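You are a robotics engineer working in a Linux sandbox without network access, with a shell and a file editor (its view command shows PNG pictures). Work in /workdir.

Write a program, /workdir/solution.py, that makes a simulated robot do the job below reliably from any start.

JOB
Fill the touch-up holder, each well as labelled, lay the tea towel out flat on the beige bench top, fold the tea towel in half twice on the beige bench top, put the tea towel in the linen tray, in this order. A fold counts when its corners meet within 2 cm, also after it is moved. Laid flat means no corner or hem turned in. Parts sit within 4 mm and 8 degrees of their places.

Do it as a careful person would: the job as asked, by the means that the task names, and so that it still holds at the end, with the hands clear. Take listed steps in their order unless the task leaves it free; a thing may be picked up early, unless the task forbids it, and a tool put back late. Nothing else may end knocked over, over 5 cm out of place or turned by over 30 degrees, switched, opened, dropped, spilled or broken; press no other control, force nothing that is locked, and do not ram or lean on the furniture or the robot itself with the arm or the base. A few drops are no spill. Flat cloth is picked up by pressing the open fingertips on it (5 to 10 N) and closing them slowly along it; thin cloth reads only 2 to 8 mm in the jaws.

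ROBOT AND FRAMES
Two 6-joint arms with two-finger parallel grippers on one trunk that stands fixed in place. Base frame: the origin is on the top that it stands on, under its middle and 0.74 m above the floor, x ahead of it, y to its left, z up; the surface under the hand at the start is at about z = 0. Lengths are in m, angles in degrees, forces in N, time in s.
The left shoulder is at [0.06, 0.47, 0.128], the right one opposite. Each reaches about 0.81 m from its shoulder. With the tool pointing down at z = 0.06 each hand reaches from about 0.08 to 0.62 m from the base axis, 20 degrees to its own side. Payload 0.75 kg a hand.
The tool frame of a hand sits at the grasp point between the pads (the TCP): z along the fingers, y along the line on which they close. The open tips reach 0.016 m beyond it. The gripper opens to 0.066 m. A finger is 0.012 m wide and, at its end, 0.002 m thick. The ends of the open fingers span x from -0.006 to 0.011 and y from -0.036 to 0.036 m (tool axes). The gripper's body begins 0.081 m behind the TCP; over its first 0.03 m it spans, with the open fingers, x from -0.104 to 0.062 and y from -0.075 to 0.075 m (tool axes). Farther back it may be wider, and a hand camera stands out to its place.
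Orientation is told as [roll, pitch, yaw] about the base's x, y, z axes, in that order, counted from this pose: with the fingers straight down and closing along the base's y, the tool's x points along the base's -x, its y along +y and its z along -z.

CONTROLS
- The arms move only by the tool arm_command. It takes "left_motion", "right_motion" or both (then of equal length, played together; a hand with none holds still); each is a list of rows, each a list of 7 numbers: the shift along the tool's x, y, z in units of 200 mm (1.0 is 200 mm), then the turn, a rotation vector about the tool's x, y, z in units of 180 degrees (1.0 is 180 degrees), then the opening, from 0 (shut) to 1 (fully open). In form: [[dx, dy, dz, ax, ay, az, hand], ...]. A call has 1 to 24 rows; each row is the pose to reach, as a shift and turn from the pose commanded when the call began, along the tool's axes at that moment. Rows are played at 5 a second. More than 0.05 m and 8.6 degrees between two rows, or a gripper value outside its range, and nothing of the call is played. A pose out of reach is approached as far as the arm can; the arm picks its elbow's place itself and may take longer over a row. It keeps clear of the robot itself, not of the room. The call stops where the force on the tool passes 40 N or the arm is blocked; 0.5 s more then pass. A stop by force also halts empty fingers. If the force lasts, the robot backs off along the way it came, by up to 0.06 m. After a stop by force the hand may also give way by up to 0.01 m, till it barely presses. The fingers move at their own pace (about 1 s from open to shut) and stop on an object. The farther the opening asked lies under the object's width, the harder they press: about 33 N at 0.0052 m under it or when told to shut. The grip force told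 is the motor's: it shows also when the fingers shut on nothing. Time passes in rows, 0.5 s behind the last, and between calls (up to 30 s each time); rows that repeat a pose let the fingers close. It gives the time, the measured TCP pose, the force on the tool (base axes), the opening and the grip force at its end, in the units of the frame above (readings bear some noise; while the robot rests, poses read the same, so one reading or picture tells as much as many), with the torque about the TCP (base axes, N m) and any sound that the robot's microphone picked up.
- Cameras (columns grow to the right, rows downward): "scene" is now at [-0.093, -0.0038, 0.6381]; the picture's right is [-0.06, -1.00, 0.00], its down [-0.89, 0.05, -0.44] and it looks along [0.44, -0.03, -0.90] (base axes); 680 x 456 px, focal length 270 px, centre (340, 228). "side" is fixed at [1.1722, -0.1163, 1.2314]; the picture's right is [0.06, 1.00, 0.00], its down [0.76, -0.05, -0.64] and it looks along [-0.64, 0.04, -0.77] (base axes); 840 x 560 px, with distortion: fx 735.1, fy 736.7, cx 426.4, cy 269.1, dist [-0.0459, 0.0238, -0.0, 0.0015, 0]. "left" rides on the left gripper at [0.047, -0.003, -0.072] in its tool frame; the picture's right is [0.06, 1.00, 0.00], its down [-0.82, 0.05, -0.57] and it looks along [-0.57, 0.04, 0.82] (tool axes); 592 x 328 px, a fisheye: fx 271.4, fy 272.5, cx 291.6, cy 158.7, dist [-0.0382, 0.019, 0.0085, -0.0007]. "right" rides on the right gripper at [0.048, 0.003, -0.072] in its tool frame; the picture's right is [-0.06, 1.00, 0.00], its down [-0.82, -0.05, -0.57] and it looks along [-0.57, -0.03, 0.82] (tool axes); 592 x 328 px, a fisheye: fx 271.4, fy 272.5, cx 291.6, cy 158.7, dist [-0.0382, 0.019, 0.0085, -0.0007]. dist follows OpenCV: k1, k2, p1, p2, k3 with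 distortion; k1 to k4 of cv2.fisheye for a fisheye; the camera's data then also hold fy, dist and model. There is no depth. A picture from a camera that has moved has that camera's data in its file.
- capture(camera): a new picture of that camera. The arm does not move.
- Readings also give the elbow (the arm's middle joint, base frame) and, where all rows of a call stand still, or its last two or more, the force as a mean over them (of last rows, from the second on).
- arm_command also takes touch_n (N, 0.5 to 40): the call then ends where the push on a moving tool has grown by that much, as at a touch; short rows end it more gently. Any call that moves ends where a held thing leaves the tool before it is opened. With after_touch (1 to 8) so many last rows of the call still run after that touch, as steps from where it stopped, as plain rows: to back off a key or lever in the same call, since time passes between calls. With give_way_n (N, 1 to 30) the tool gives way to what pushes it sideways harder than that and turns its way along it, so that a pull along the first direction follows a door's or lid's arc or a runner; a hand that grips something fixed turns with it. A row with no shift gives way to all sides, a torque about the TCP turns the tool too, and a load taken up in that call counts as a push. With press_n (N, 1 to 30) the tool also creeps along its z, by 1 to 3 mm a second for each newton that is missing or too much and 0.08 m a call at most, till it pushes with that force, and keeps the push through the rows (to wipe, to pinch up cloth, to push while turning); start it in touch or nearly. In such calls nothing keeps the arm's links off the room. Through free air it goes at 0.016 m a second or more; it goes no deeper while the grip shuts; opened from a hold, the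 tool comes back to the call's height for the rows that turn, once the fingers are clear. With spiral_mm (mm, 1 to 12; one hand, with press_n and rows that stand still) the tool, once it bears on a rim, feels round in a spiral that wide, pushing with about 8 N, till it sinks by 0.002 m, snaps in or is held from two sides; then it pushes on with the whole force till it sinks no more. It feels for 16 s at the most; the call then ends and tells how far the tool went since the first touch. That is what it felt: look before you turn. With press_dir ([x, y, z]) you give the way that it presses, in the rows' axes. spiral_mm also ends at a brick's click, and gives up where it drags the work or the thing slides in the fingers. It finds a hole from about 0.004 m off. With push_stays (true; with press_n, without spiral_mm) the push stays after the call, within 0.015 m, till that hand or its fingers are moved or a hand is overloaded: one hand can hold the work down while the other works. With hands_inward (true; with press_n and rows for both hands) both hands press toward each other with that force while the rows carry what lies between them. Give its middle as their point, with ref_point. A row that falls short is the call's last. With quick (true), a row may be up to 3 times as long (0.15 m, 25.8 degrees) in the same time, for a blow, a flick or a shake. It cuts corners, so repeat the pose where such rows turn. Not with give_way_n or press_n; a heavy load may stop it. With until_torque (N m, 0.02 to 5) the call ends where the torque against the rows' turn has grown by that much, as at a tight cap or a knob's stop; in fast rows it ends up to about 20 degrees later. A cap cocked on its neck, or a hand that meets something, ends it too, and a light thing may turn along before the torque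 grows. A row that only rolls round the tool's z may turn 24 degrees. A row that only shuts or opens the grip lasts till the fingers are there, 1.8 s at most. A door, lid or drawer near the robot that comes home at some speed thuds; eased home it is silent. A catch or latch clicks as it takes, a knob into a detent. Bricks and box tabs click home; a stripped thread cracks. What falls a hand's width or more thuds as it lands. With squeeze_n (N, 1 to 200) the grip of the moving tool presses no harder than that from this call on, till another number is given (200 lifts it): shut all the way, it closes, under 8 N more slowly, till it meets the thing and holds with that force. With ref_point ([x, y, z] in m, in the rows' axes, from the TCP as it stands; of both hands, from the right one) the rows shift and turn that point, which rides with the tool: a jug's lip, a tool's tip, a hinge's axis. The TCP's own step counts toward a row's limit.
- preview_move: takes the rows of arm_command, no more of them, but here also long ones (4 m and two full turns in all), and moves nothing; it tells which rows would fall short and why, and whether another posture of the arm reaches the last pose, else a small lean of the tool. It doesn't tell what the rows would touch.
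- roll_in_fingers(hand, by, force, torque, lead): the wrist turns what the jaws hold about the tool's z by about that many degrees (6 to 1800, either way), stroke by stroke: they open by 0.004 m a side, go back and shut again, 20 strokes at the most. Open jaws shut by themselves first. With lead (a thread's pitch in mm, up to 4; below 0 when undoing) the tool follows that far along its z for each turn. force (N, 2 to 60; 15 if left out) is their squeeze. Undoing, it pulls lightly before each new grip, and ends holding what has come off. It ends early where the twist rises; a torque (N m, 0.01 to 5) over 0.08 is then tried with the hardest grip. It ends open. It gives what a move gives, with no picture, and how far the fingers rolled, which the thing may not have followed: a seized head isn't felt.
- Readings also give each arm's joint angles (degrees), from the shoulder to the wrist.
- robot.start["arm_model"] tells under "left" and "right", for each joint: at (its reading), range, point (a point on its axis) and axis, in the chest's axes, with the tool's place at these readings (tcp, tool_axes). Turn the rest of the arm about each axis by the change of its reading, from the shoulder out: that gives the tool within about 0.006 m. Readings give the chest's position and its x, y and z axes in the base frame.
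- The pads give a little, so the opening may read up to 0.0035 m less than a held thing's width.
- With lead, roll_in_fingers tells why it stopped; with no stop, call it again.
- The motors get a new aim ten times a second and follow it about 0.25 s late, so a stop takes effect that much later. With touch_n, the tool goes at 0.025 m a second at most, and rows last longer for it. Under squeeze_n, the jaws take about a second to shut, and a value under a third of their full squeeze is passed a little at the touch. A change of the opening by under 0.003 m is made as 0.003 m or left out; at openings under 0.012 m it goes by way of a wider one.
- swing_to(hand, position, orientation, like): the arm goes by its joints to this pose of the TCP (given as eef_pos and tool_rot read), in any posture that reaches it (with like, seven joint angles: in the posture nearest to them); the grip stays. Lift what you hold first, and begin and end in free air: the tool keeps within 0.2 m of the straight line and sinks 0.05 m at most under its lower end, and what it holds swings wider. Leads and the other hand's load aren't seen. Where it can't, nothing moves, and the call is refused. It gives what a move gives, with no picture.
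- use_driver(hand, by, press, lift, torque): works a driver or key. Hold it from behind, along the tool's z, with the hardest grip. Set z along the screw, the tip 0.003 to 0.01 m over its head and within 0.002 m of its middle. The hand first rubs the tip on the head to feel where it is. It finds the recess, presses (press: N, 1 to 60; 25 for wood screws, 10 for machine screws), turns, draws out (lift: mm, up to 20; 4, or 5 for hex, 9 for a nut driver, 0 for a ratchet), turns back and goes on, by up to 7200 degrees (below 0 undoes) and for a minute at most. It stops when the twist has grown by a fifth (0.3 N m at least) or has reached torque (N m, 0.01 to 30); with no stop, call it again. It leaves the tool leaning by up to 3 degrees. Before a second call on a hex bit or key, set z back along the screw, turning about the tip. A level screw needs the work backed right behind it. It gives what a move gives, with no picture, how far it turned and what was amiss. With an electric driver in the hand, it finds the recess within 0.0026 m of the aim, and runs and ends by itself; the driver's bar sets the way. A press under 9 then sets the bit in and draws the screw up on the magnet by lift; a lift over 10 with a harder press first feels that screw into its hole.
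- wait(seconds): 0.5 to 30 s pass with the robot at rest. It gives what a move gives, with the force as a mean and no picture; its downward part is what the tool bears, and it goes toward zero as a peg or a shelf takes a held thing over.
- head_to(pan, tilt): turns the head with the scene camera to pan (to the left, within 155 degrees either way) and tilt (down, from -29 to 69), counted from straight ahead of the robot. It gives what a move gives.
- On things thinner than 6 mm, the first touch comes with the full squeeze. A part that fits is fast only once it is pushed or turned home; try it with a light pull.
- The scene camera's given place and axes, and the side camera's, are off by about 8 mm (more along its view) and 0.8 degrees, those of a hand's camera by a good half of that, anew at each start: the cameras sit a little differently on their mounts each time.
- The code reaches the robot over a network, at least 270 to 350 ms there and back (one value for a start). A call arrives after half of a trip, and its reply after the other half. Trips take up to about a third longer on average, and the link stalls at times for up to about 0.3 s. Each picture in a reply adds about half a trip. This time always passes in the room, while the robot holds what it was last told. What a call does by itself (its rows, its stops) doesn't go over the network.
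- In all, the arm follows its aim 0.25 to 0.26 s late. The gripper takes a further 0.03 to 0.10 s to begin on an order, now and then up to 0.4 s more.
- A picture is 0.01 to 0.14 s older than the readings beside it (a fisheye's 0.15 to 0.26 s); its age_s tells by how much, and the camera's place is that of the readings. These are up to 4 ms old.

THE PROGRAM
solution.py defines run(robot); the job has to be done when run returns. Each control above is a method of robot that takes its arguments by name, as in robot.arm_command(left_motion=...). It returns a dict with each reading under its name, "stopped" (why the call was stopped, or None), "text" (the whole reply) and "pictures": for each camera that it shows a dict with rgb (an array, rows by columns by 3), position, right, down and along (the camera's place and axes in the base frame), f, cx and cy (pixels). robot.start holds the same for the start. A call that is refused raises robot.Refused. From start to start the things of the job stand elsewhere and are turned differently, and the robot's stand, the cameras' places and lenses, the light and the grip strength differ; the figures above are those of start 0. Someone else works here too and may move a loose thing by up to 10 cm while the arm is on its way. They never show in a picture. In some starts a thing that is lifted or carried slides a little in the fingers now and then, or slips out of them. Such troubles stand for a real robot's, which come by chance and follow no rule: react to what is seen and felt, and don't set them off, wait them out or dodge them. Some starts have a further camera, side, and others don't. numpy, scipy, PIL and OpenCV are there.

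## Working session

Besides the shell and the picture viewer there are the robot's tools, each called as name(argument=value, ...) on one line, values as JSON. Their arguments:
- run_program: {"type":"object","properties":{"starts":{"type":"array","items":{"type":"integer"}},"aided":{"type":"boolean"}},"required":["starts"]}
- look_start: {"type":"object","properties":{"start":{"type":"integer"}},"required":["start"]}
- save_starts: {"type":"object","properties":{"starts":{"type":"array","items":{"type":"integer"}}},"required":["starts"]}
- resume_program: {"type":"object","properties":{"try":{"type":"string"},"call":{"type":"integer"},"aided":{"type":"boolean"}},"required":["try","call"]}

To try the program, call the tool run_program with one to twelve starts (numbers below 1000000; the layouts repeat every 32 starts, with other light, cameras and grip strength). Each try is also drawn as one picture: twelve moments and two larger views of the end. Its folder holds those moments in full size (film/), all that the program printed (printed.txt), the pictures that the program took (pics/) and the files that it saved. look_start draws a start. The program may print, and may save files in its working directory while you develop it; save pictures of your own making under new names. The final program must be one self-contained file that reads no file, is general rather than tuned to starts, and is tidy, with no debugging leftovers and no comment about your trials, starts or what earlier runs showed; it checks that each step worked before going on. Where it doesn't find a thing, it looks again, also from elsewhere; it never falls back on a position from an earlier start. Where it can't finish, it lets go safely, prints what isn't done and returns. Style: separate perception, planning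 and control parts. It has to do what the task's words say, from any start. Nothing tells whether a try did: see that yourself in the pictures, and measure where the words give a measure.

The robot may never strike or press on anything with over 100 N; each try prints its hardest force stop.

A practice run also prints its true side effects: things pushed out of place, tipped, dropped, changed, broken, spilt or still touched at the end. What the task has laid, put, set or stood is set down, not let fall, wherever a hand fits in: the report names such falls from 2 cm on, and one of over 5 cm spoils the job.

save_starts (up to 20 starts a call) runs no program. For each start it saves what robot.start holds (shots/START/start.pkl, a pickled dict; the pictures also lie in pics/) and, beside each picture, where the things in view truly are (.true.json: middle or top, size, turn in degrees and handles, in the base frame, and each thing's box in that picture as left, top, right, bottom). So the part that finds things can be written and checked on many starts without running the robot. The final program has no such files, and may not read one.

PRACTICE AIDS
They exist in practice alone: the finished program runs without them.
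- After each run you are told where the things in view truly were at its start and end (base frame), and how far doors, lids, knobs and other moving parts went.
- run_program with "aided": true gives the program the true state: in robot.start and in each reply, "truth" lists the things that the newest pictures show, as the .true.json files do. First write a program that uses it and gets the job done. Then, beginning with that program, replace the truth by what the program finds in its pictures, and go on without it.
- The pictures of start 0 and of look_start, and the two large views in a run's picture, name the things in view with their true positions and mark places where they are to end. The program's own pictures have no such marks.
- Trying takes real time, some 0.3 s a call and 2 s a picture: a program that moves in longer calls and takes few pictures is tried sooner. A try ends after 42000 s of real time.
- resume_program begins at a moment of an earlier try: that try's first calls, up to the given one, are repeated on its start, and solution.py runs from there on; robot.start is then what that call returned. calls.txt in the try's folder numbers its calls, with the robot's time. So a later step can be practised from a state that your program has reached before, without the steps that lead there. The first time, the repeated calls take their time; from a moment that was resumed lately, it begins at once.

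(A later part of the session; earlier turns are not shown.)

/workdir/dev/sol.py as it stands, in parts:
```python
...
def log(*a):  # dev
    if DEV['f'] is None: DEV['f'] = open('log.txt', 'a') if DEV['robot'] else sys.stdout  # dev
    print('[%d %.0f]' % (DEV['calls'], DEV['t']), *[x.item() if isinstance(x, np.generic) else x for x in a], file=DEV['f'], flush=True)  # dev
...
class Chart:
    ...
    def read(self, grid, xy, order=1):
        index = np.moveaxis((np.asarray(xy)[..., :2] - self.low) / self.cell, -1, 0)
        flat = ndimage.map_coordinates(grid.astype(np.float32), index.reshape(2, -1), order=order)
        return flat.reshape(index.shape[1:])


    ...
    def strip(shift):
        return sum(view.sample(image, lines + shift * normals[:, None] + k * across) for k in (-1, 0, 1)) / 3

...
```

```bash
cd /workdir; ls runs/101_start84 | grep -v pkl | tail -60 | tr '\n' ' '; echo; for d in runs/101_*; do echo $d $(ls $d | grep -c hem_side); done; cat dev/cc2.py; grep -h inspect runs/101_start8[5-7]/log.txt | cut -c1-220
```

```text
v0547_corner-11.jpg v0559_tip_right.jpg v0574_hem_side.jpg v0581_laid_side.jpg v0584_leant_side.jpg v0592_survey.jpg v0594_corner1-1.jpg v0594_corner11.jpg v0596_corner-1-1.jpg v0596_corner-11.jpg v0600_tip_left.jpg v0610_tip_right.jpg v0625_hem_side.jpg v0633_laid_side.jpg v0636_leant_side.jpg v0646_survey.jpg v0648_tip_left.jpg v0662_tip_right.jpg v0675_hem_side.jpg v0682_laid_side.jpg v0685_leant_side.jpg v0693_survey.jpg v0695_corner1-1.jpg v0695_corner11.jpg v0697_corner-1-1.jpg v0697_corner-11.jpg v0701_tip_left.jpg v0711_tip_left.jpg v0721_tip_right.jpg v0737_hem_side.jpg v0745_laid_side.jpg v0748_leant_side.jpg v0759_survey.jpg v0761_corner1-1.jpg v0761_corner11.jpg v0763_corner-1-1.jpg v0763_corner-11.jpg v0775_tip_right.jpg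 v0788_hem_side.jpg v0795_laid_side.jpg v0798_leant_side.jpg v0806_survey.jpg v0808_corner1-1.jpg v0808_corner11.jpg v0810_corner-1-1.jpg v0810_corner-11.jpg v0814_tip_right.jpg v0824_drape.jpg v0826_drape.jpg v0828_drape.jpg v0829_hang_side.jpg v0836_caught_side.jpg v0838_spread_side.jpg v0844_drape.jpg v0846_drape.jpg v0848_drape.jpg v0849_hang_side.jpg v0856_caught_side.jpg v0858_spread_side.jpg v0866_laid_side.jpg 
runs/101_start81 10
runs/101_start82 7
runs/101_start83 7
runs/101_start84 9
runs/101_start85 3
runs/101_start86 3
runs/101_start87 5
runs/101_start88 9
runs/101_start89 5
runs/101_start90 9
runs/101_start91 3
runs/101_start92 5
import sys,glob,cv2,numpy as np
from util import montage
ims=[]
for spec in sys.argv[3:]:
    run,names=spec.split(':')
    for n in names.split(','):
        f=glob.glob('/workdir/runs/%s/v*%s_*.jpg'%(run,n))[0]
        y0,y1,x0,x1=map(int,sys.argv[2].split(','))
        im=cv2.imread(f)[y0:y1,x0:x1]; w=1400//int(sys.argv[1]); im=cv2.resize(im,(w,int(w*im.shape[0]/im.shape[1])),interpolation=cv2.INTER_CUBIC)
        cv2.putText(im,run[-2:]+' '+f.split('/')[-1][1:-4],(2,12),0,0.45,(0,0,255),1); ims.append(im)
c=int(sys.argv[1])
rows=[np.hstack((ims[i:i+c]+[np.zeros_like(ims[0])]*c)[:c]) for i in range(0,len(ims),c)]
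cv2.imwrite('/workdir/tmp/a.png',np.vstack(rows))
[400 705] inspect TRUE [[408, -280, 7], [128, -247, 2], [146, 148, 1], [430, 148, 2]] 01 282 32 284 03 429 12 395 02 502 13 497 open 0.97 top 0.018
[447 794] inspect TRUE [[546, -296, 8], [259, -291, 3], [265, 133, 1], [549, 123, 1]] 01 287 32 284 03 419 12 424 02 513 13 505 open 0.97 top 0.012
[404 743] inspect TRUE [[436, -296, 1], [161, -306, 1], [125, 107, 2], [415, 128, 3]] 01 275 32 291 03 425 12 415 02 509 13 503 open 0.99 top 0.016
[455 842] inspect TRUE [[544, -295, 1], [259, -302, 4], [248, 118, 2], [532, 120, 3]] 01 285 32 284 03 415 12 420 02 508 13 503 open 0.99 top 0.011
[399 694] inspect TRUE [[148, -305, 1], [436, -295, 4], [414, 133, 4], [128, 105, 2]] 01 288 32 287 03 410 12 429 02 512 13 505 open 0.99 top 0.013
[451 796] inspect TRUE [[247, -282, 1], [536, -277, 1], [540, 136, 4], [253, 139, 2]] 01 289 32 287 03 421 12 413 02 510 13 503 open 0.98 top 0.012
```

```bash
cd /workdir; for s in 81 82 83 87 90; do echo == $s; grep -n -B14 "TROUBLE the towel" runs/101_start$s/log.txt | grep -v "level\|  lay" | cut -c1-210; done
```

```text
== 81
361-[495 891] laid TRUE [[440, -279, 3], [199, -259, 24], [183, 99, 8], [446, 106, 1]] 01 243 32 263 03 385 12 359 02 457 13 441 open 0.81 top 0.062
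362-[495 891] RELEASE 42
363-[495 891]   release lean 42 0.025
364-[495 891]   release lean 42 0.025
367-[498 895] leant TRUE [[435, -277, 3], [190, -266, 32], [170, 92, 17], [433, 109, 1]] 01 247 32 264 03 386 12 359 02 455 13 448 open 0.79 top 0.065
368-[503 904]   CLING [0.0, 0.0012]
369:[503 904] TROUBLE the towel clings to a finger
== 82
334-[444 807] laid TRUE [[508, -318, 20], [254, -328, 1], [538, -149, 33], [493, 58, 28]] 01 255 32 212 03 376 12 337 02 172 13 455 open 0.58 top 0.056
335-[444 807] RELEASE 42
336-[444 807]   release lean 42 0.025
337-[444 807]   release lean 42 0.025
340-[447 810] leant TRUE [[512, -323, 31], [257, -328, 1], [541, -149, 37], [489, 57, 33]] 01 257 32 212 03 381 12 338 02 177 13 451 open 0.57 top 0.058
341-[452 820]   CLING [0.0019, 0.0]
342:[452 820] TROUBLE the towel clings to a finger
== 83
349-[444 758]   tip left [0.2494 0.0837] angle 110 corner 2 off [ 5. -0.] z 4 head corner 2 off [ 6. -0.] z 4
350-[447 763]    stopped: stopped in row 1 (left hand): the force on the tool changed by as much as was asked; the commanded pose now lies on the row's line, as far along as the tool got
352-[453 779]   TAKE left Pinch(inset=0.035, gap=0.05, press=6) gap 0.0025 lean 0
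353-[455 781]   tip right [ 0.2541 -0.3246] angle 94 corner 1 off [9. 2.] z 1 head corner 1 off [ 22. -15.] z 1
354-[458 787]    stopped: stopped in row 1 (right hand): the force on the tool changed by as much as was asked; the commanded pose now lies on the row's line, as far along as the tool got
356-[464 802]   TAKE right Pinch(inset=0.035, gap=0.05, press=6) gap 0.0027 lean 0
357-[470 811]    pull [0.349 0.357 0.363 0.367] [14.  15.3 19.4 25. ] 0.0025 0.0027
358-[471 811] hem TRUE [[415, -378, 93], [394, -326, 305], [394, 59, 288], [388, 22, 74]] 01 219 32 217 03 401 12 385 02 479 13 418 open 0.19 top 0.335
362-[476 824]    stopped: stopped in row 7 (left hand): the held thing left the tool; the commanded pose is now the measured one
363:[476 824] TROUBLE the towel slipped out of one hand
== 87
552-[780 1395] laid TRUE [[249, -277, 1], [502, -252, 21], [504, 114, 29], [264, 144, 13]] 01 255 32 242 03 421 12 366 02 468 13 462 open 0.88 top 0.049
553-[780 1395] RELEASE 42
554-[780 1395]   release lean 42 0.025
555-[780 1395]   release lean 42 0.025
558-[783 1399] leant TRUE [[256, -279, 1], [507, -247, 29], [500, 113, 34], [266, 143, 13]] 01 255 32 237 03 422 12 360 02 463 13 459 open 0.85 top 0.059
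559-[788 1408]   CLING [0.0, 0.0019]
560:[788 1408] TROUBLE the towel clings to a finger
== 90
281-[348 610]    hem? span 0.395 outside 0.02 weave 0.26 corner 2 off [-8.  5.] z 1 corner 1 off [-5. 14.] z 1
282-[348 610]   hems [(-0.07, 1, 'corner 2 off [-8.  5.] z 1', 'corner 1 off [-53.  49.] z 1'), (-0.046, 1, 'corner 2 off [-8.  5.] z 1', 'corner 1 off [-5. 14.] z 1')]
283-[350 615]   tip left [0.3905 0.032 ] angle 96 corner 2 off [-6.  3.] z 1 head corner 2 off [-8.  5.] z 1
284-[353 620]    stopped: stopped in row 1 (left hand): the force on the tool changed by as much as was asked; the commanded pose now lies on the row's line, as far along as the tool got
286-[357 633]   TAKE left Pinch(inset=0.035, gap=0.05, press=6) gap 0.0029 lean 0
287-[359 637]   tip right [ 0.1328 -0.2702] angle 128 corner 1 off [-47.  44.] z 4 head corner 1 off [-48.  47.] z 4
288-[362 642]    stopped: stopped in row 1 (right hand): the force on the tool changed by as much as was asked; the commanded pose now lies on the row's line, as far along as the tool got
290-[368 655]   TAKE right Pinch(inset=0.035, gap=0.05, press=6) gap 0.0021 lean 0
291-[375 666]    pull [0.338 0.345 0.354 0.361 0.366] [12.7 15.7 16.6 19.4 24.2] 0.0044 0.0021
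292-[376 666] hem TRUE [[109, -300, 125], [162, -293, 323], [135, 96, 300], [121, 105, 70]] 01 205 32 231 03 409 12 391 02 434 13 473 open 0.2 top 0.341
294-[378 671]    stopped: stopped in row 9 (left hand): the held thing left the tool; the commanded pose is now the measured one
295:[378 671] TROUBLE the towel slipped out of one hand
```

```bash
cd /workdir; ls runs/101_start8[127]/*trouble* runs/101_start83/*trouble* runs/101_start90/*trouble*; for s in 81 82 87 83 90; do grep -h -A1 "TROUBLE the towel" runs/101_start$s/log.txt | tail -1| cut -c1-200; done; cd dev; python3 cc2.py 4 40,400,60,500 101_start81:498,504 101_start82:447,453 101_start87:783,789 101_start83:471,477 101_start90:376,379
```

```text
runs/101_start81/v0504_trouble_side.jpg
runs/101_start82/v0453_trouble_side.jpg
runs/101_start83/v0477_trouble_side.jpg
runs/101_start87/v0572_trouble_side.jpg
runs/101_start87/v0653_trouble_side.jpg
runs/101_start87/v0789_trouble_side.jpg
runs/101_start90/v0379_trouble_side.jpg
[504 904] trouble TRUE [[381, -344, 2], [175, -303, 81], [118, 63, 17], [402, 43, 1]] 01 224 32 285 03 388 12 376 02 485 13 421 open 0.84 top 0.129
[453 820] trouble TRUE [[567, -280, 4], [273, -265, 1], [569, -68, 3], [538, 129, 64]] 01 294 32 209 03 414 12 356 02 212 13 479 open 0.63 top 0.108
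[789 1408] trouble TRUE [[303, -343, 1], [539, -290, 93], [596, 69, 1], [314, 74, 13]] 01 259 32 282 03 417 12 375 02 506 13 435 open 0.9 top 0.12
[477 824] trouble TRUE [[573, -424, -45], [392, -335, 55], [417, 41, 1], [544, -27, -123]] 01 225 32 190 03 406 12 381 02 493 13 387 open 0.63 top 0.087
[379 671] trouble TRUE [[254, -302, 12], [270, -299, 217], [323, -69, 1], [120, -8, 1]] 01 206 32 212 03 323 12 320 02 243 13 392 open 0.32 top 0.229
```

View /workdir/tmp/a.png

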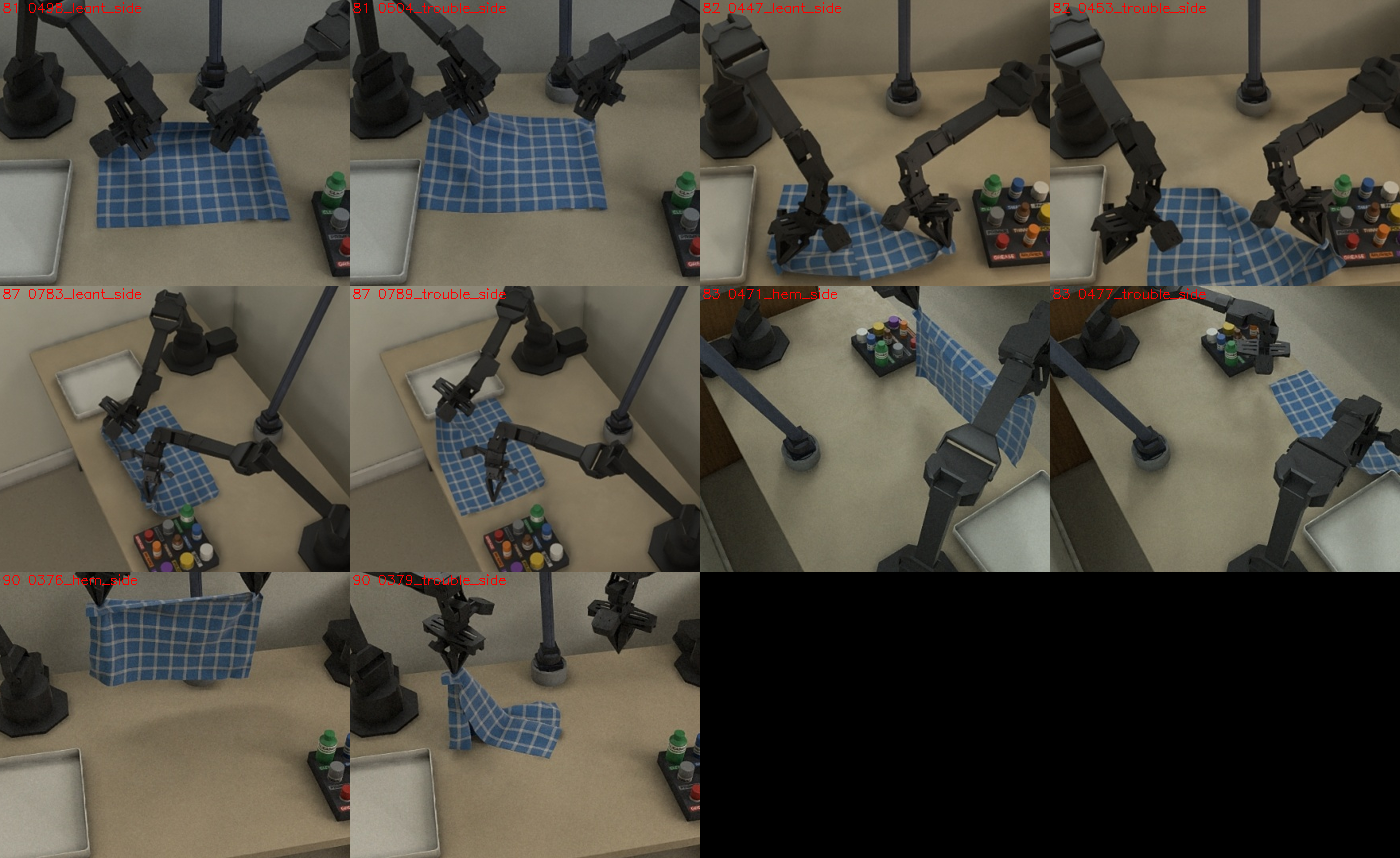

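```bash
cd /workdir/dev; grep -h "hem TRUE\|inspect TRUE" ../runs/101_start84/log.txt | cut -c1-190;  grep -h "hem TRUE\|inspect TRUE" ../runs/101_start88/log.txt | cut -c1-190; python3 cc2.py 4 0,440,0,550 101_start84:574,625,675,737,788 101_start88:$(ls ../runs/101_start88 | grep hem_side | tail -7 | cut -c3-5 | tr '\n' ',' | sed 's/,$//')
```

```text
[355 604] hem TRUE [[124, -324, 329], [93, -368, 107], [192, 48, 114], [115, 46, 305]] 01 228 32 206 03 371 12 428 02 435 13 459 open 0.2 top 0.348
[407 706] hem TRUE [[433, -308, 81], [398, -288, 309], [382, -59, 286], [422, 50, 82]] 01 232 32 235 03 358 12 231 02 327 13 408 open 0.19 top 0.333
[452 793] hem TRUE [[144, -293, 327], [141, -345, 108], [101, 48, 52], [139, 0, 259]] 01 225 32 216 03 301 12 399 02 440 13 377 open 0.18 top 0.348
[474 835] inspect TRUE [[546, -316, 1], [263, -346, 1], [216, 77, 2], [443, 7, 1]] 01 285 32 238 03 339 12 426 02 513 13 396 open 0.96 top 0.015
[521 929] hem TRUE [[444, -352, 88], [397, -325, 312], [392, 24, 285], [380, 50, 72]] 01 230 32 215 03 407 12 350 02 428 13 446 open 0.2 top 0.337
[547 980] inspect TRUE [[418, -325, 1], [130, -316, 1], [134, 70, 1], [421, 106, 3]] 01 288 32 289 03 431 12 386 02 486 13 513 open 0.97 top 0.018
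[574 1034] hem TRUE [[149, -326, 316], [140, -358, 94], [79, 54, 75], [143, 44, 300]] 01 224 32 234 03 370 12 417 02 455 13 452 open 0.18 top 0.35
[596 1076] inspect TRUE [[552, -350, 1], [282, -341, 1], [244, 62, 2], [533, 70, 2]] 01 270 32 289 03 420 12 405 02 514 13 482 open 0.98 top 0.01
[625 1140] hem TRUE [[409, -378, 87], [405, -331, 311], [400, 34, 301], [401, 45, 64]] 01 229 32 237 03 424 12 365 02 464 13 450 open 0.19 top 0.341
[675 1241] hem TRUE [[126, -326, 329], [127, -354, 122], [96, 53, 72], [126, 52, 300]] 01 209 32 230 03 379 12 411 02 459 13 443 open 0.18 top 0.355
[697 1284] inspect TRUE [[547, -350, 1], [275, -345, 1], [242, 63, 1], [528, 68, 2]] 01 272 32 286 03 418 12 409 02 513 13 484 open 0.98 top 0.012
[737 1365] hem TRUE [[416, -359, 102], [383, -305, 310], [391, 24, 287], [400, 58, 73]] 01 217 32 217 03 418 12 330 02 426 13 434 open 0.21 top 0.336
[763 1416] inspect TRUE [[424, -336, 1], [168, -305, 1], [119, 72, 3], [409, 87, 3]] 01 258 32 290 03 423 12 380 02 509 13 460 open 0.98 top 0.019
[788 1468] hem TRUE [[146, -326, 328], [143, -351, 117], [134, 58, 87], [142, 44, 304]] 01 212 32 218 03 371 12 410 02 454 13 437 open 0.2 top 0.353
[810 1510] inspect TRUE [[548, -345, 1], [278, -343, 1], [244, 63, 4], [530, 74, 1]] 01 270 32 286 03 419 12 407 02 509 13 487 open 0.98 top 0.012
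[335 580] hem TRUE [[124, -274, 315], [76, -271, 96], [97, 54, 141], [140, 122, 294]] 01 224 32 173 03 397 12 329 02 372 13 445 open 0.15 top 0.342
[382 672] hem TRUE [[476, -287, 91], [401, -250, 312], [392, 66, 338], [474, 83, 82]] 01 236 32 269 03 370 12 317 02 439 13 411 open 0.18 top 0.338
[405 721] inspect TRUE [[438, -272, 2], [151, -273, 1], [141, 76, 8], [397, 140, 1]] 01 287 32 264 03 414 12 349 02 458 13 481 open 0.91 top 0.016
[431 772] hem TRUE [[145, -271, 316], [124, -275, 74], [51, 74, 100], [134, 108, 306]] 01 243 32 225 03 379 12 357 02 418 13 448 open 0.16 top 0.355
[453 813] inspect TRUE [[548, -300, 2], [257, -291, 1], [263, 62, 8], [525, 111, 1]] 01 291 32 267 03 412 12 353 02 461 13 483 open 0.91 top 0.017
[487 887] hem TRUE [[478, -315, 94], [401, -275, 309], [392, 72, 307], [499, 60, 114]] 01 232 32 221 03 376 12 347 02 450 13 400 open 0.22 top 0.344
[510 936] inspect TRUE [[435, -313, 2], [185, -264, 1], [185, 121, 1], [401, 104, 1]] 01 255 32 217 03 418 12 385 02 501 13 427 open 0.85 top 0.03
[541 1004] hem TRUE [[138, -268, 315], [140, -245, 98], [69, 66, 111], [139, 117, 319]] 01 218 32 225 03 385 12 319 02 397 13 424 open 0.17 top 0.348
[563 1046] inspect TRUE [[557, -277, 4], [302, -234, 1], [273, 89, 6], [532, 133, 5]] 01 259 32 263 03 411 12 324 02 463 13 433 open 0.9 top 0.022
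[595 1112] hem TRUE [[131, -258, 315], [127, -257, 117], [63, 54, 113], [133, 86, 313]] 01 198 32 214 03 344 12 318 02 378 13 395 open 0.21 top 0.347
[617 1154] inspect TRUE [[556, -277, 1], [299, -251, 1], [258, 71, 5], [521, 128, 1]] 01 258 32 269 03 407 12 325 02 458 13 439 open 0.92 top 0.019
[648 1213] hem TRUE [[417, -329, 121], [378, -254, 300], [392, 82, 306], [492, 65, 101]] 01 198 32 229 03 402 12 336 02 451 13 393 open 0.23 top 0.335
[671 1261] inspect TRUE [[392, -329, 1], [156, -243, 1], [164, 136, 2], [451, 94, 5]] 01 251 32 290 03 427 12 379 02 518 13 448 open 0.98 top 0.015
[699 1315] hem TRUE [[139, -277, 318], [140, -262, 105], [75, 117, 89], [144, 99, 312]] 01 214 32 234 03 376 12 385 02 460 13 416 open 0.17 top 0.347
[721 1356] inspect TRUE [[556, -291, 1], [301, -259, 1], [250, 127, 2], [534, 119, 5]] 01 257 32 284 03 411 12 389 02 518 13 444 open 0.97 top 0.013
[750 1427] hem TRUE [[425, -337, 118], [387, -254, 310], [389, 96, 298], [412, 77, 56]] 01 213 32 244 03 419 12 350 02 470 13 418 open 0.22 top 0.336
[773 1476] inspect TRUE [[410, -325, 1], [189, -245, 1], [181, 105, 25], [417, 100, 5]] 01 235 32 237 03 425 12 351 02 488 13 414 open 0.83 top 0.026
```

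View /workdir/tmp/a.png

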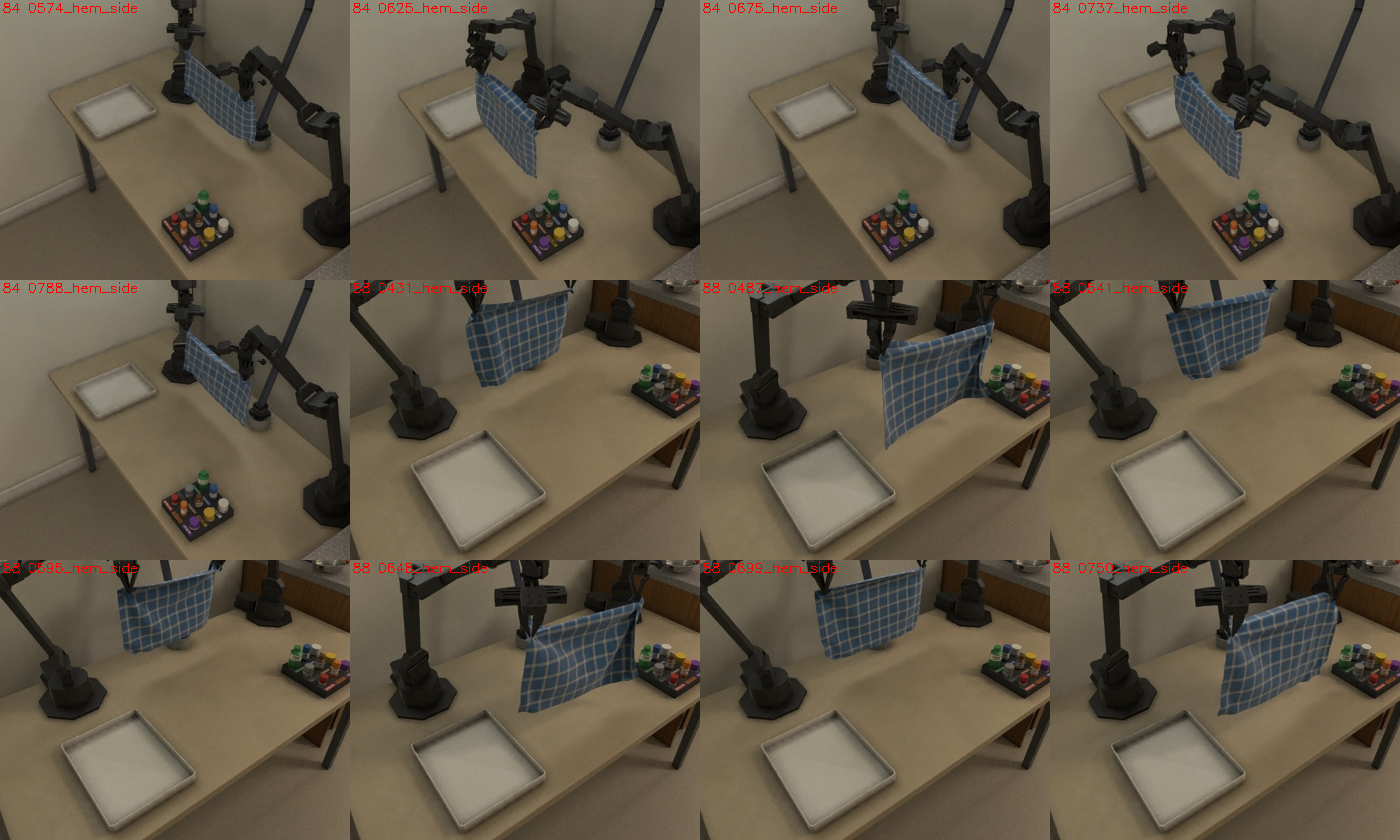

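```bash
cd /workdir; python3 dev/tl.py '09[89]*' | sed 's/T[lr][0-9.]* //g; s/ dist.*//; s/{.name.[^!]*//g' | cut -c1-130 | grep -v "f1 open\|f2 open" | head -170
```

```text
098_start61 F@388 
   [233 388] f0 open 0.21: H Er2.6 C.284 C.445 laid 
   [293 528] f0 open 0.59: H1 laid 
   [340 614] f0 open 0.86: H-1,1,1 laid 
   [393 718] f0 open 0.98: [19 9 15 17 ][110 114 116 111 ] SHUT [0.0026, 0.0024]
098_start62 !the sanding paste pot is not where it was  F@404 
   [247 404] f0 open 0.22: H Er5.1 C.347 C.417 laid 
   [313 531] f0 open 0.53: H1 laid 
   [362 616] f0 open 0.72: H-1,1 laid 
   [408 706] f0 open 0.88: H1,-1 laid 
   [458 793] f0 open 0.95: [14 16 20 72 ][100 116 116 121 ] H-1,1,-1,1,1 laid 
   [510 899] f0 open 0.98: [20 18 9 12 ][111 112 115 94 ] SHUT [0.0023, 0.0023]
098_start63 !the swab tube is not where it was !the swab tube is not where it was !the swab tube is not where it was !the swab tub
098_start64 F@370 
   [237 370] f0 open 0.22: H Er3.7 C.307 C.430 laid 
   [299 492] f0 open 0.57: H1 laid 
   [346 578] f0 open 0.79: H-1,1 laid 
   [393 668] f0 open 0.92: [47 13 18 51 ][144 123 121 104 ] H1,-1,-1 laid 
   [442 759] f0 open 0.98: [14 8 21 15 ][109 114 112 114 ] SHUT [0.0024, 0.0024]
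098_start65 F@366 
   [230 366] f0 open 0.22: H Er3.6 C.329 C.427 laid 
   [290 486] f0 open 0.52: H1,1,-1,-1 laid 
   [340 574] f0 open 0.63: H-1,1,1 laid 
   [390 677] f0 open 0.61: H1 laid 
   [438 764] f0 open 0.85: [13 45 28 35 ][102 110 112 116 ] H-1,1,-1,1 laid 
   [494 877] f0 open 0.97: [53 5 18 16 ][100 161 108 143 ] H1,-1,1 laid 
   [547 980] f0 open 0.97: [50 20 17 13 ][107 152 105 107 ] H1,-1,-1,1,-1 laid 
   [608 1100] f0 open 0.91: [49 38 29 18 ][104 151 142 113 ] H-1,1,-1,-1,1 Er2.0 C.381 C.417 laid 
   [680 1244] f0 open 0.55: [-10 39 -13 43 ][154 102 180 180 ] H-1,1 laid 
   [733 1354] f0 open 0.59: H1,1 laid
098_start66 F@383 
   [237 383] f0 open 0.22: H Er3.0 C.304 miss C.456 laid 
   [312 558] f0 open 0.59: H1 laid 
   [358 642] f0 open 0.7: [13 19 46 79 ][180 103 123 129 ] H1,1 laid 
   [414 753] f0 open 0.79: H-1,1 laid 
   [465 858] f0 open 0.99: [19 17 9 5 ][ 99 105 102 100 ] SHUT [0.0024, 0.0024]
098_start67 !the arm was stopped on its way 
   [251 428] f0 open 0.2: H Er3.0 C.364 C.365 miss C.415 laid 
   [352 632] f0 open 0.56: H1 laid 
   [398 728] f0 open 0.96: [10 41 22 10 ][ 99 117 133 114 ] H-1,1,-1,1 laid 
   [452 848] f0 open 0.97: [46 43 9 17 ][119 158 111 107 ] H1,-1,1,-1,-1 laid 
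   [501 945] f0 open 0.99: [25 18 22 13 ][106 149 115 117 ] H-1,1,1,-1 laid 
   [560 1080] f0 open 0.96: H1,-1 laid 
   [605 1168] f0 open 0.98: [22 17 20 34 ][ 98 146 105 122 ] H-1,1,-1,1 laid 
   [663 1299] f0 open 0.97: H1,-1 Er0.0 Er2.7 C.363 C.409 laid
098_start68 F@364 
   [230 364] f0 open 0.25: H Er3.4 C.341 C.435 laid 
   [296 491] f0 open 0.58: [-20 31 -33 32 ][136 119 180 180 ] H-1,1,1 laid 
   [351 610] f0 open 0.58: [-14 41 -20 40 ][142 118 180 180 ] H-1,1,1 laid 
   [405 733] f0 open 0.58: H1 laid 
   [451 821] f0 open 0.65: [59 25 58 22 ][180 116 113 131 ] H1,1 El2.9 C.369 C.411 laid 
   [519 959] f0 open 0.59: H1 laid 
   [566 1045] f0 open 0.88: H-1,1 laid 
   [613 1143] f0 open 1.0: [15 8 11 11 ][109 110 112 109 ] SHUT [0.0031, 0.0025]
098_start69 F@406 
   [245 406] f0 open 0.24: H Er8.4 C.354 C.439 laid 
   [305 531] f0 open 0.59: H1 laid 
   [347 610] f0 open 0.73: H-1,1,1 laid 
   [393 705] f0 open 0.85: H1,-1 laid 
   [452 817] f0 open 0.98: [ 6 15 19 12 ][ 97 107 114 112 ] SHUT [0.0027, 0.0027]
098_start70 F@386 
   [238 386] f0 open 0.25: H Er3.2 C.324 C.442 laid 
   [304 517] f0 open 0.58: H1 laid 
   [355 613] f0 open 0.74: [ 22 32 46 116 ][133 96 104 126 ] H-1,1,1,1,1,1 laid 
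   [417 748] f0 open 1.0: [27 14 9 5 ][ 90 118 109 93 ] H1,-1,1,-1,-1 laid 
   [471 859] f0 open 0.97: [13 19 24 10 ][ 92 103 108 89 ] SHUT [0.0025, 0.0025]
098_start71 F@369 
   [228 369] f0 open 0.26: H Er8.8 C.299 C.431 laid 
   [289 492] f0 open 0.58: H1 laid 
   [332 570] f0 open 0.79: H-1,1 laid 
   [390 692] f0 open 0.88: H1,-1 laid 
   [436 775] f0 open 0.98: [ 6 12 19 17 ][101 99 114 106 ] SHUT [0.0026, 0.0026]
098_start72 !the arm was stopped on its way !the cleaner bottle is not where it was {'n !the cleaner bottle is not where it was {'
099_start63 !dropped !the primer pot is not where it was !the cavity paint pot is not where it was { !dropped !the swab tube has t
099_start72 !dropped !dropped !the cleaner bottle has to be taken anew {' !the cleaner bottle is not in the fingers { !the cleaner
099_start73 !dropped !dropped !the brush tube has to be taken anew !the brush tube has to be taken anew 
099_start74 !dropped !dropped !the brush tube is not where it was !the sanding paste pot has to be taken anew !the brush tube has 
099_start75 !dropped !the cavity paint pot is not where it was { !dropped !the cleaner bottle is not in the fingers { !the cavity 
099_start76 !dropped !dropped !the cavity paint pot has to be taken anew  !the cleaner bottle has to be taken anew {' F@511
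099_start77 !dropped !the grease pot has to be taken anew !dropped !the primer pot is not where it was !the fingers met something 
099_start78 !dropped !the cavity paint pot has to be taken anew  !dropped !the cavity paint pot has to be taken anew  !the cleaner
099_start79 !dropped !the primer pot is not where it was !dropped !the swab tube has to be taken anew !the primer pot has to be ta
099_start80 !dropped !dropped !the brush tube has to be taken anew !there is no room to take the cavity paint  !there is no room t
```

```bash
cd /workdir/dev; cat > chir.py <<'E'
import re,glob,sys,numpy as np,ast
for d in sorted(glob.glob('/workdir/runs/098*')+glob.glob('/workdir/runs/101*')+glob.glob('/workdir/runs/10[2-9]*')):
    out=[];n=0
    try: L=open(d+'/log.txt').read().split('\n')
    except: continue
    for l in L:
        m=re.match(r'\[(\d+) (\d+)\] +(.*)',l)
        if not m: continue
        s=m[3]
        if s.startswith('STEP folds 0') and 'TRUE' in s:
            c=np.array(ast.literal_eval(re.search(r'\[\[.*\]\]',s)[0]))[:,:2]; o=float(re.search(r'open ([\d.]+)',s)[1])
            if o>0.7:
                c=c-c.mean(0); near=np.argsort(c[:,0])[:2]; far=np.argsort(c[:,0])[2:]
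                nl,nr=sorted(near,key=lambda i:-c[i,1]); fl,fr=sorted(far,key=lambda i:-c[i,1])
                out.append('%d%d%d%d'%(nl,nr,fr,fl))
            else: out.append('.')
        if s.startswith('spread') and 'TRUE' in s:
            c=np.array(ast.literal_eval(re.search(r'\[\[.*\]\]',s)[0])); top=sorted(np.argsort(-c[:,2])[:2],key=lambda i:-c[i,1]); out.append('(L%dR%d)'%tuple(top))
    print(d[-11:],' '.join(out))
E
python3 chir.py
```

```text
098_start61 . (L3R1) (L3R1) . 3012 3012
098_start62 . (L3R1) (L3R1) . 2103 2103 2103 2103
098_start63 
098_start64 . (L3R1) (L3R1) . 2103 2103 2103
098_start65 . (L3R1) (L3R1) . . . 2103 2103 2103 2103 (L3R1) (L3R1) . .
098_start66 . (L3R1) (L3R1) . . 2103 2103
098_start67 . (L3R1) (L3R1) (L3R2) . 2103 2103 2103 2103 2103 2103 (L3R1) (L3R1)
098_start68 . (L3R1) (L3R1) . . . . (L0R1) (L3R1) . 3012 3012
098_start69 . (L3R1) (L3R1) . 2103 2103 2103
098_start70 . (L3R1) (L3R1) . 2103 2103 2103
098_start71 . (L3R1) (L3R1) . 2103 2103 2103
098_start72 
101_start81 . (L3R1) (L3R1) . 2103 2103 2103 (L3R1) (L3R1) . 2103 2103 2103 2103 2103
101_start82 . (L3R1) (L3R1) . . . (L0R1) (L0R1) (L0R1) . (L3R1) (L3R1) . . 3012 3012
101_start83 . (L3R1) (L3R1) . 2103 2103 2103 (L3R1) (L3R1) . 2103 2103 2103
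101_start84 . (L3R1) (L3R1) . 2103 2103 2103 2103 2103 2103 2103 2103 2103 (L3R1) (L3R1)
101_start85 . (L3R1) (L3R1) . 2103 2103 2103
101_start86 . (L3R1) (L3R1) . 2103 2103 2103
101_start87 . (L3R1) (L3R1) . 3012 3012 3012 . (L2R0) (L2R0) . (L3R1) (L3R1) .
101_start88 . (L3R1) (L3R1) . 2103 2103 2103 2103 2103 2103 2103 2103 2103 (L3R1) (L3R1)
101_start89 . (L3R1) (L3R1) . 2103 2103 2103 2103 2103
101_start90 . (L3R0) (L3R1) . . (L3R1) (L3R1) . 3012 3012 3012 3012 3012 3012
101_start91 . (L2R1) (L3R1) (L3R1) . 3012 3012 3012 . (L2R1) (L3R2) (L0R1) (L2R0)
101_start92 . (L3R1) (L3R1) . 2103 2103 2103 2103 2103
```

```bash
cd /workdir; python3 dev/tl.py '098*' | grep "^098\|f1 open\|f2 open" | cut -c1-190 | sed 's/ !.*F@.*//' | grep -v "open 0.5[0-9]*: *$" ; grep -A32 "strip TRUE" runs/101_start87/log.txt | head -36 | cut -c1-250
```

```text
098_start61 F@388 
   [471 857] f1 open 0.5: strip 01 9 32 4 03 428 12 424 02 430 13 422 strip 01 9 32 2 03 434 12 427 02 434 13 427 strip 01 8 32 2 03 432 12 427 02 432 13 427 strip 01 8 32 18 03 414 12 394 0
098_start62
   [588 1035] f1 open 0.51: strip 01 3 32 3 03 429 12 429 02 427 13 431 strip 01 3 32 4 03 431 12 430 02 428 13 433 strip 01 2 32 3 03 432 12 429 02 428 13 432 strip 01 6 32 5 03 432 12 433 
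098_start63 !the swab tube is not where it was {'name': !the swab tube is not where it was {'name': !the swab tube is not where it was {'name': !the swab tube is not where it was {'name': !t
098_start64 F@370 
   [521 892] f1 open 0.5: strip 01 5 32 4 03 424 12 427 02 426 13 425 strip 01 9 32 4 03 427 12 433 02 426 13 434 strip 01 9 32 4 03 413 12 421 02 414 13 420 strip 01 6 32 4 03 430 12 434 02
098_start65 F@366 
098_start66 F@383 
   [546 1001] f1 open 0.5: strip 01 9 32 4 03 428 12 427 02 428 13 427 strip 01 2 32 5 03 434 12 432 02 433 13 433 strip 01 2 32 4 03 434 12 431 02 433 13 432 strip 01 2 32 4 03 432 12 429 0
098_start67
098_start68 F@364 
   [693 1287] f1 open 0.5: strip 01 3 32 5 03 431 12 426 02 427 13 429 strip 01 5 32 10 03 427 12 416 02 417 13 425 strip 01 4 32 9 03 431 12 422 02 422 13 431 strip 01 3 32 9 03 422 12 413 
098_start69 F@406 
   [529 950] f1 open 0.5: strip 01 3 32 10 03 423 12 431 02 429 13 425 strip 01 3 32 12 03 424 12 436 02 434 13 426 strip 01 2 32 10 03 425 12 435 02 433 13 427 strip 01 3 32 11 03 425 12 43
098_start70 F@386 
   [585 1045] f1 open 0.5: strip 01 6 32 5 03 419 12 425 02 421 13 423 strip 01 6 32 5 03 423 12 429 02 426 13 426 strip 01 7 32 5 03 424 12 430 02 427 13 427 strip 01 24 32 5 03 401 12 423 
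098_start71 F@369 
   [515 914] f1 open 0.5: strip 01 5 32 7 03 422 12 431 02 427 13 426 strip 01 5 32 8 03 422 12 431 02 428 13 425 strip 01 5 32 8 03 428 12 437 02 434 13 431 strip 01 6 32 8 03 426 12 435 02
098_start72 !the arm was stopped on its way {'name': 'c !the cleaner bottle is not where it was {'n !the cleaner bottle is not where it was {'n !the cleaner bottle is not where it was {'n !t
[530 936] strip TRUE [[533, 26, 1], [527, 28, 3], [106, 54, 5], [110, 61, 1]] 01 7 32 9 03 424 12 422 02 428 13 418 open 0.5 top 0.01
[530 936]   size [443. 145.] shortfall 15 turn -4.3 [ 0.3178 -0.0211]
[530 936]    fold plan 54 22 [ 0.375 -0.015] [array([20., 86.]), array([ 10., -94.])] room [0.022, 0.098] [0.02, 0.067] margin [0.17, 0.17]
[534 948]   line left [-0.3  5. ]
[535 948]   line right [9.5 0.8]
[535 948]   CENTRE beside line 4.9 gap 0.054
[536 948]   line left [-0.7  5. ]
[538 953]    stopped: stopped in row 1 (left hand): the force on the tool changed by as much as was asked; the commanded pose now lies on the row's line, as far along as the tool got
[540 956]    level left -0.94/-1.11/5 -0.38/0.38/11 at [0.3285 0.0267 0.0041]
[541 956]   ASTRIDE left 6.8 want 3.0 by joints [4.7 6. ]
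[548 966]    level left -1.58/-1.00/10 -0.02/0.95/10 -0.21/-0.13/10 at [0.3237 0.0315 0.0041]
[549 966]   ASTRIDE left 4.3 want 3.0 by joints [-0.4  1.6]
[550 966]   line right [ 8.7 -2.2]
[552 971]    stopped: stopped in row 1 (right hand): the force on the tool changed by as much as was asked; the commanded pose now lies on the row's line, as far along as the tool got
[554 974]    level right 1.15/1.32/9 0.28/0.19/8 at [ 0.3113 -0.077   0.0042]
[555 974]   ASTRIDE right -5.5 want -3.0 by joints [-3.4  5.3]
[557 981]    ease [321.4  33.9   0.3] [308.9 -79.9   0.2] [4.5, 0.9]
[558 983]    ease [320.5  35.6   0.4] [308.2 -81.1   0.7] [1.2, -1.2]
[559 984]    ease [319.1  37.1   0.3] [307.7 -81.3   1.6] [1.4, 0.0]
[560 986]    ease [318.3  38.1   0.6] [307.  -82.9   2.4] [-1.6, 0.3]
[561 987]    ease [317.5  39.4   0.6] [307.1 -82.7   2.7] [-1.7, 0.1]
[562 988]    ease [317.4  40.4   2.9] [307.2 -82.3   3. ] [-2.5, 0.2]
[567 993] pinched TRUE [[514, 31, 1], [506, 33, 3], [115, 51, 5], [117, 56, 1]] 01 8 32 7 03 398 12 391 02 400 13 390 open 0.47 top 0.032
[567 993]   SHUT [0.0022, 0.0016] dist [196. 188. 203. 202.]
[571 1002] TROUBLE the fold's line was not pinched evenly and through all layers
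[572 1002] trouble TRUE [[532, 35, 1], [524, 37, 3], [114, 51, 5], [116, 56, 1]] 01 8 32 7 03 417 12 410 02 418 13 408 open 0.49 top 0.017
[576 1008]   CLING [0.0, 0.0]
[579 1015] holder search [0.084 0.438 0.   ] 0.0 0.3899461328983307
[579 1015]   holder fit [ 2.7 -3.1 -4.1] [0.01 0.02 0.03] fits 6 of 110 hold 2.0
[579 1015]   tray [ 0.408 -0.44   0.   ] 0.0 0.69
[579 1015] STEP folds 1 TRUE [[532, 35, 1], [524, 37, 3], [114, 51, 5], [116, 56, 1]] 01 8 32 7 03 417 12 410 02 418 13 408 open 0.49 top 0.017
[579 1015]   head size [424. 151.] shortfall 15 area 0.060 [ 0.3227 -0.0137] lane -0.074
[583 1028]    stopped: stopped in row 1 (left hand): the force on the tool changed by as much as was asked; the commanded pose now lies on the row's line, as far along as the tool got
--
[594 1051] strip TRUE [[532, 37, 1], [523, 39, 3], [97, 48, 4], [101, 54, 1]] 01 9 32 8 03 431 12 426 02 435 13 422 open 0.5 top 0.011
[594 1051]   size [437. 146.] shortfall 13 turn -2.6 [ 0.3178 -0.0156]
```

```bash
cd /workdir/dev; cat > f2.py <<'E'
import re,glob,sys,numpy as np,ast
def arr(s): return np.array([float(x) for x in s.split()])
for d in sorted(glob.glob('/workdir/runs/'+sys.argv[1])):
    try: L=open(d+'/log.txt').read().split('\n')
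    except: continue
    ease=[];strip=None
    for l in L:
        m=re.match(r'\[(\d+) (\d+)\] +(.*)',l)
        if not m: continue
        s=m[3]
        if s.startswith('strip TRUE'): strip=np.array(ast.literal_eval(re.search(r'\[\[.*\]\]',s)[0]))[:,:2]; ease=[]
        if s.startswith('level left'): lev=arr(re.search(r'at \[(.*)\]',s)[1])*1000; lv=s.split(' at ')[0].split()[-1]
        if s.startswith('ASTRIDE left'): ast_=s[13:]
        if s.startswith('line left'): line=s[10:]
        if s.startswith('ease'): ease.append(arr(re.findall(r'\[([^\]]*)\]',s)[0]))
        if s.startswith('SHUT') and strip is not None and ease:
            def ins(p,i,j):
                a,b=sorted((strip[i],strip[j]),key=lambda c:c[0]); return np.interp(p[0],[a[0],b[0]],[a[1],b[1]])-p[1]
            print(d[-11:],m[1],'inset at press %.0f %.0f  at shut %.0f %.0f'%(ins(lev,0,3),ins(lev,1,2),ins(ease[-1],0,3),ins(ease[-1],1,2)),'drift',(ease[-1]-lev)[:2].round(),'z',ease[-1][2],'n',len(ease),lv,'line',line,ast_.split(' by')[0],s[5:])
E
python3 f2.py '101*'; python3 f2.py '100*'; grep -n "inset=" ../src/31_plan_towel.py; ls ../runs/101_start87/*p_shut* ../runs/101_start91/*p_shut* ../runs/101_start8[356]/*p_shut_left*
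```

```text
101_start83 847 inset at press 3 9  at shut -3 2 drift [-6.  6.] z 2.1 n 8 0.29/0.14/10 line [2.7 0.3] 2.5 want 1.3 [0.0046, 0.0029] dist [191. 195. 197. 189.]
101_start85 571 inset at press 14 18  at shut 8 13 drift [-4.  5.] z 2.1 n 5 -0.42/-0.33/11 line [1.9 2.1] 2.5 want 0.0 [0.0042, 0.0029] dist [200. 201. 187. 185.]
101_start86 565 inset at press 20 20  at shut 13 13 drift [-3.  7.] z 3.0 n 7 -0.26/0.38/9 line [2.7 2.8] 3.0 want 0.3 [0.0051, 0.0031] dist [194. 194. 196. 190.]
101_start87 567 inset at press 12 9  at shut 3 1 drift [-6.  9.] z 2.9 n 6 -0.21/-0.13/10 line [-0.7  5. ] 4.3 want 3.0 [0.0022, 0.0016] dist [196. 188. 203. 202.]
101_start87 648 inset at press -1 -4  at shut -9 -11 drift [-6.  8.] z 4.6 n 6 0.53/0.39/12 line [-6.2 -2. ] 2.5 want 3.0 [0.0022, 0.0026] dist [198. 188. 202. 198.]
101_start89 750 inset at press 9 10  at shut 4 5 drift [-5.  5.] z 3.4 n 7 0.59/0.20/9 line [ 4.8 -0.4] 3.5 want 3.0 [0.0037, 0.003] dist [194. 195. 195. 195.]
101_start91 588 inset at press 16 11  at shut 20 15 drift [-1. -4.] z 2.5 n 7 -0.05/0.24/11 line [2.6 4.7] 4.2 want 2.8 [0.0024, 0.0036] dist [194. 185. 206. 211.]
101_start91 655 inset at press 15 13  at shut 10 8 drift [-6.  6.] z 2.5 n 7 -0.02/-0.30/11 line [0.6 2. ] 5.0 want 3.0 [0.0022, 0.0027] dist [194. 186. 205. 206.]
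101_start91 727 inset at press 11 10  at shut 17 16 drift [-2. -6.] z 4.9 n 7 0.25/-0.25/8 line [-1.3  1. ] 4.7 want 3.0 [0.0036, 0.0032] dist [186. 167. 190. 195.]
101_start92 699 inset at press 13 14  at shut 9 11 drift [-4.  4.] z 4.9 n 6 -0.35/0.10/8 line [0.4 3.6] 2.3 want 3.0 [0.0034, 0.002] dist [185. 191. 197. 193.]
100_start57 42 inset at press 10 14  at shut 6 10 drift [-5.  4.] z 2.0 n 7 0.22/-0.12/9 line [3.8 4.9] -0.0 want 1.9 [0.0026, 0.0029] dist [193. 196. 192. 189.]
100_start57 105 inset at press 19 24  at shut 18 23 drift [-4.  2.] z 3.5 n 6 0.38/0.07/8 line [-0.2 14.5] 1.0 want 3.0 [0.005, 0.0029] dist [183. 189. 191. 187.]
28:    def in_tray(self, points, inset=0.0):
271:FIRST_FOLD = Fold(hang=0.127, inset=0.016, gap=0.050, gathered=0.0, press=7, lead=0.0, off_line=0.0045,
273:SECOND_FOLD = Fold(hang=0.197, inset=0.013, gap=0.054, gathered=0.022, press=9, lead=0.012, off_line=0.003,
../runs/101_start83/v0845_p_shut_left.jpg
../runs/101_start85/v0569_p_shut_left.jpg
../runs/101_start86/v0563_p_shut_left.jpg
../runs/101_start87/v0565_p_shut_left.jpg
../runs/101_start87/v0566_p_shut_right.jpg
../runs/101_start87/v0646_p_shut_left.jpg
../runs/101_start87/v0647_p_shut_right.jpg
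../runs/101_start91/v0586_p_shut_left.jpg
../runs/101_start91/v0587_p_shut_right.jpg
../runs/101_start91/v0653_p_shut_left.jpg
../runs/101_start91/v0654_p_shut_right.jpg
../runs/101_start91/v0725_p_shut_left.jpg
../runs/101_start91/v0726_p_shut_right.jpg
```

```bash
cd /workdir/dev; python3 cc2.py 3 60,328,120,472 101_start87:565,646 101_start91:586,653,725 101_start83:845 101_start85:569 101_start86:563 101_start89:748
```

```text
(no output)
```

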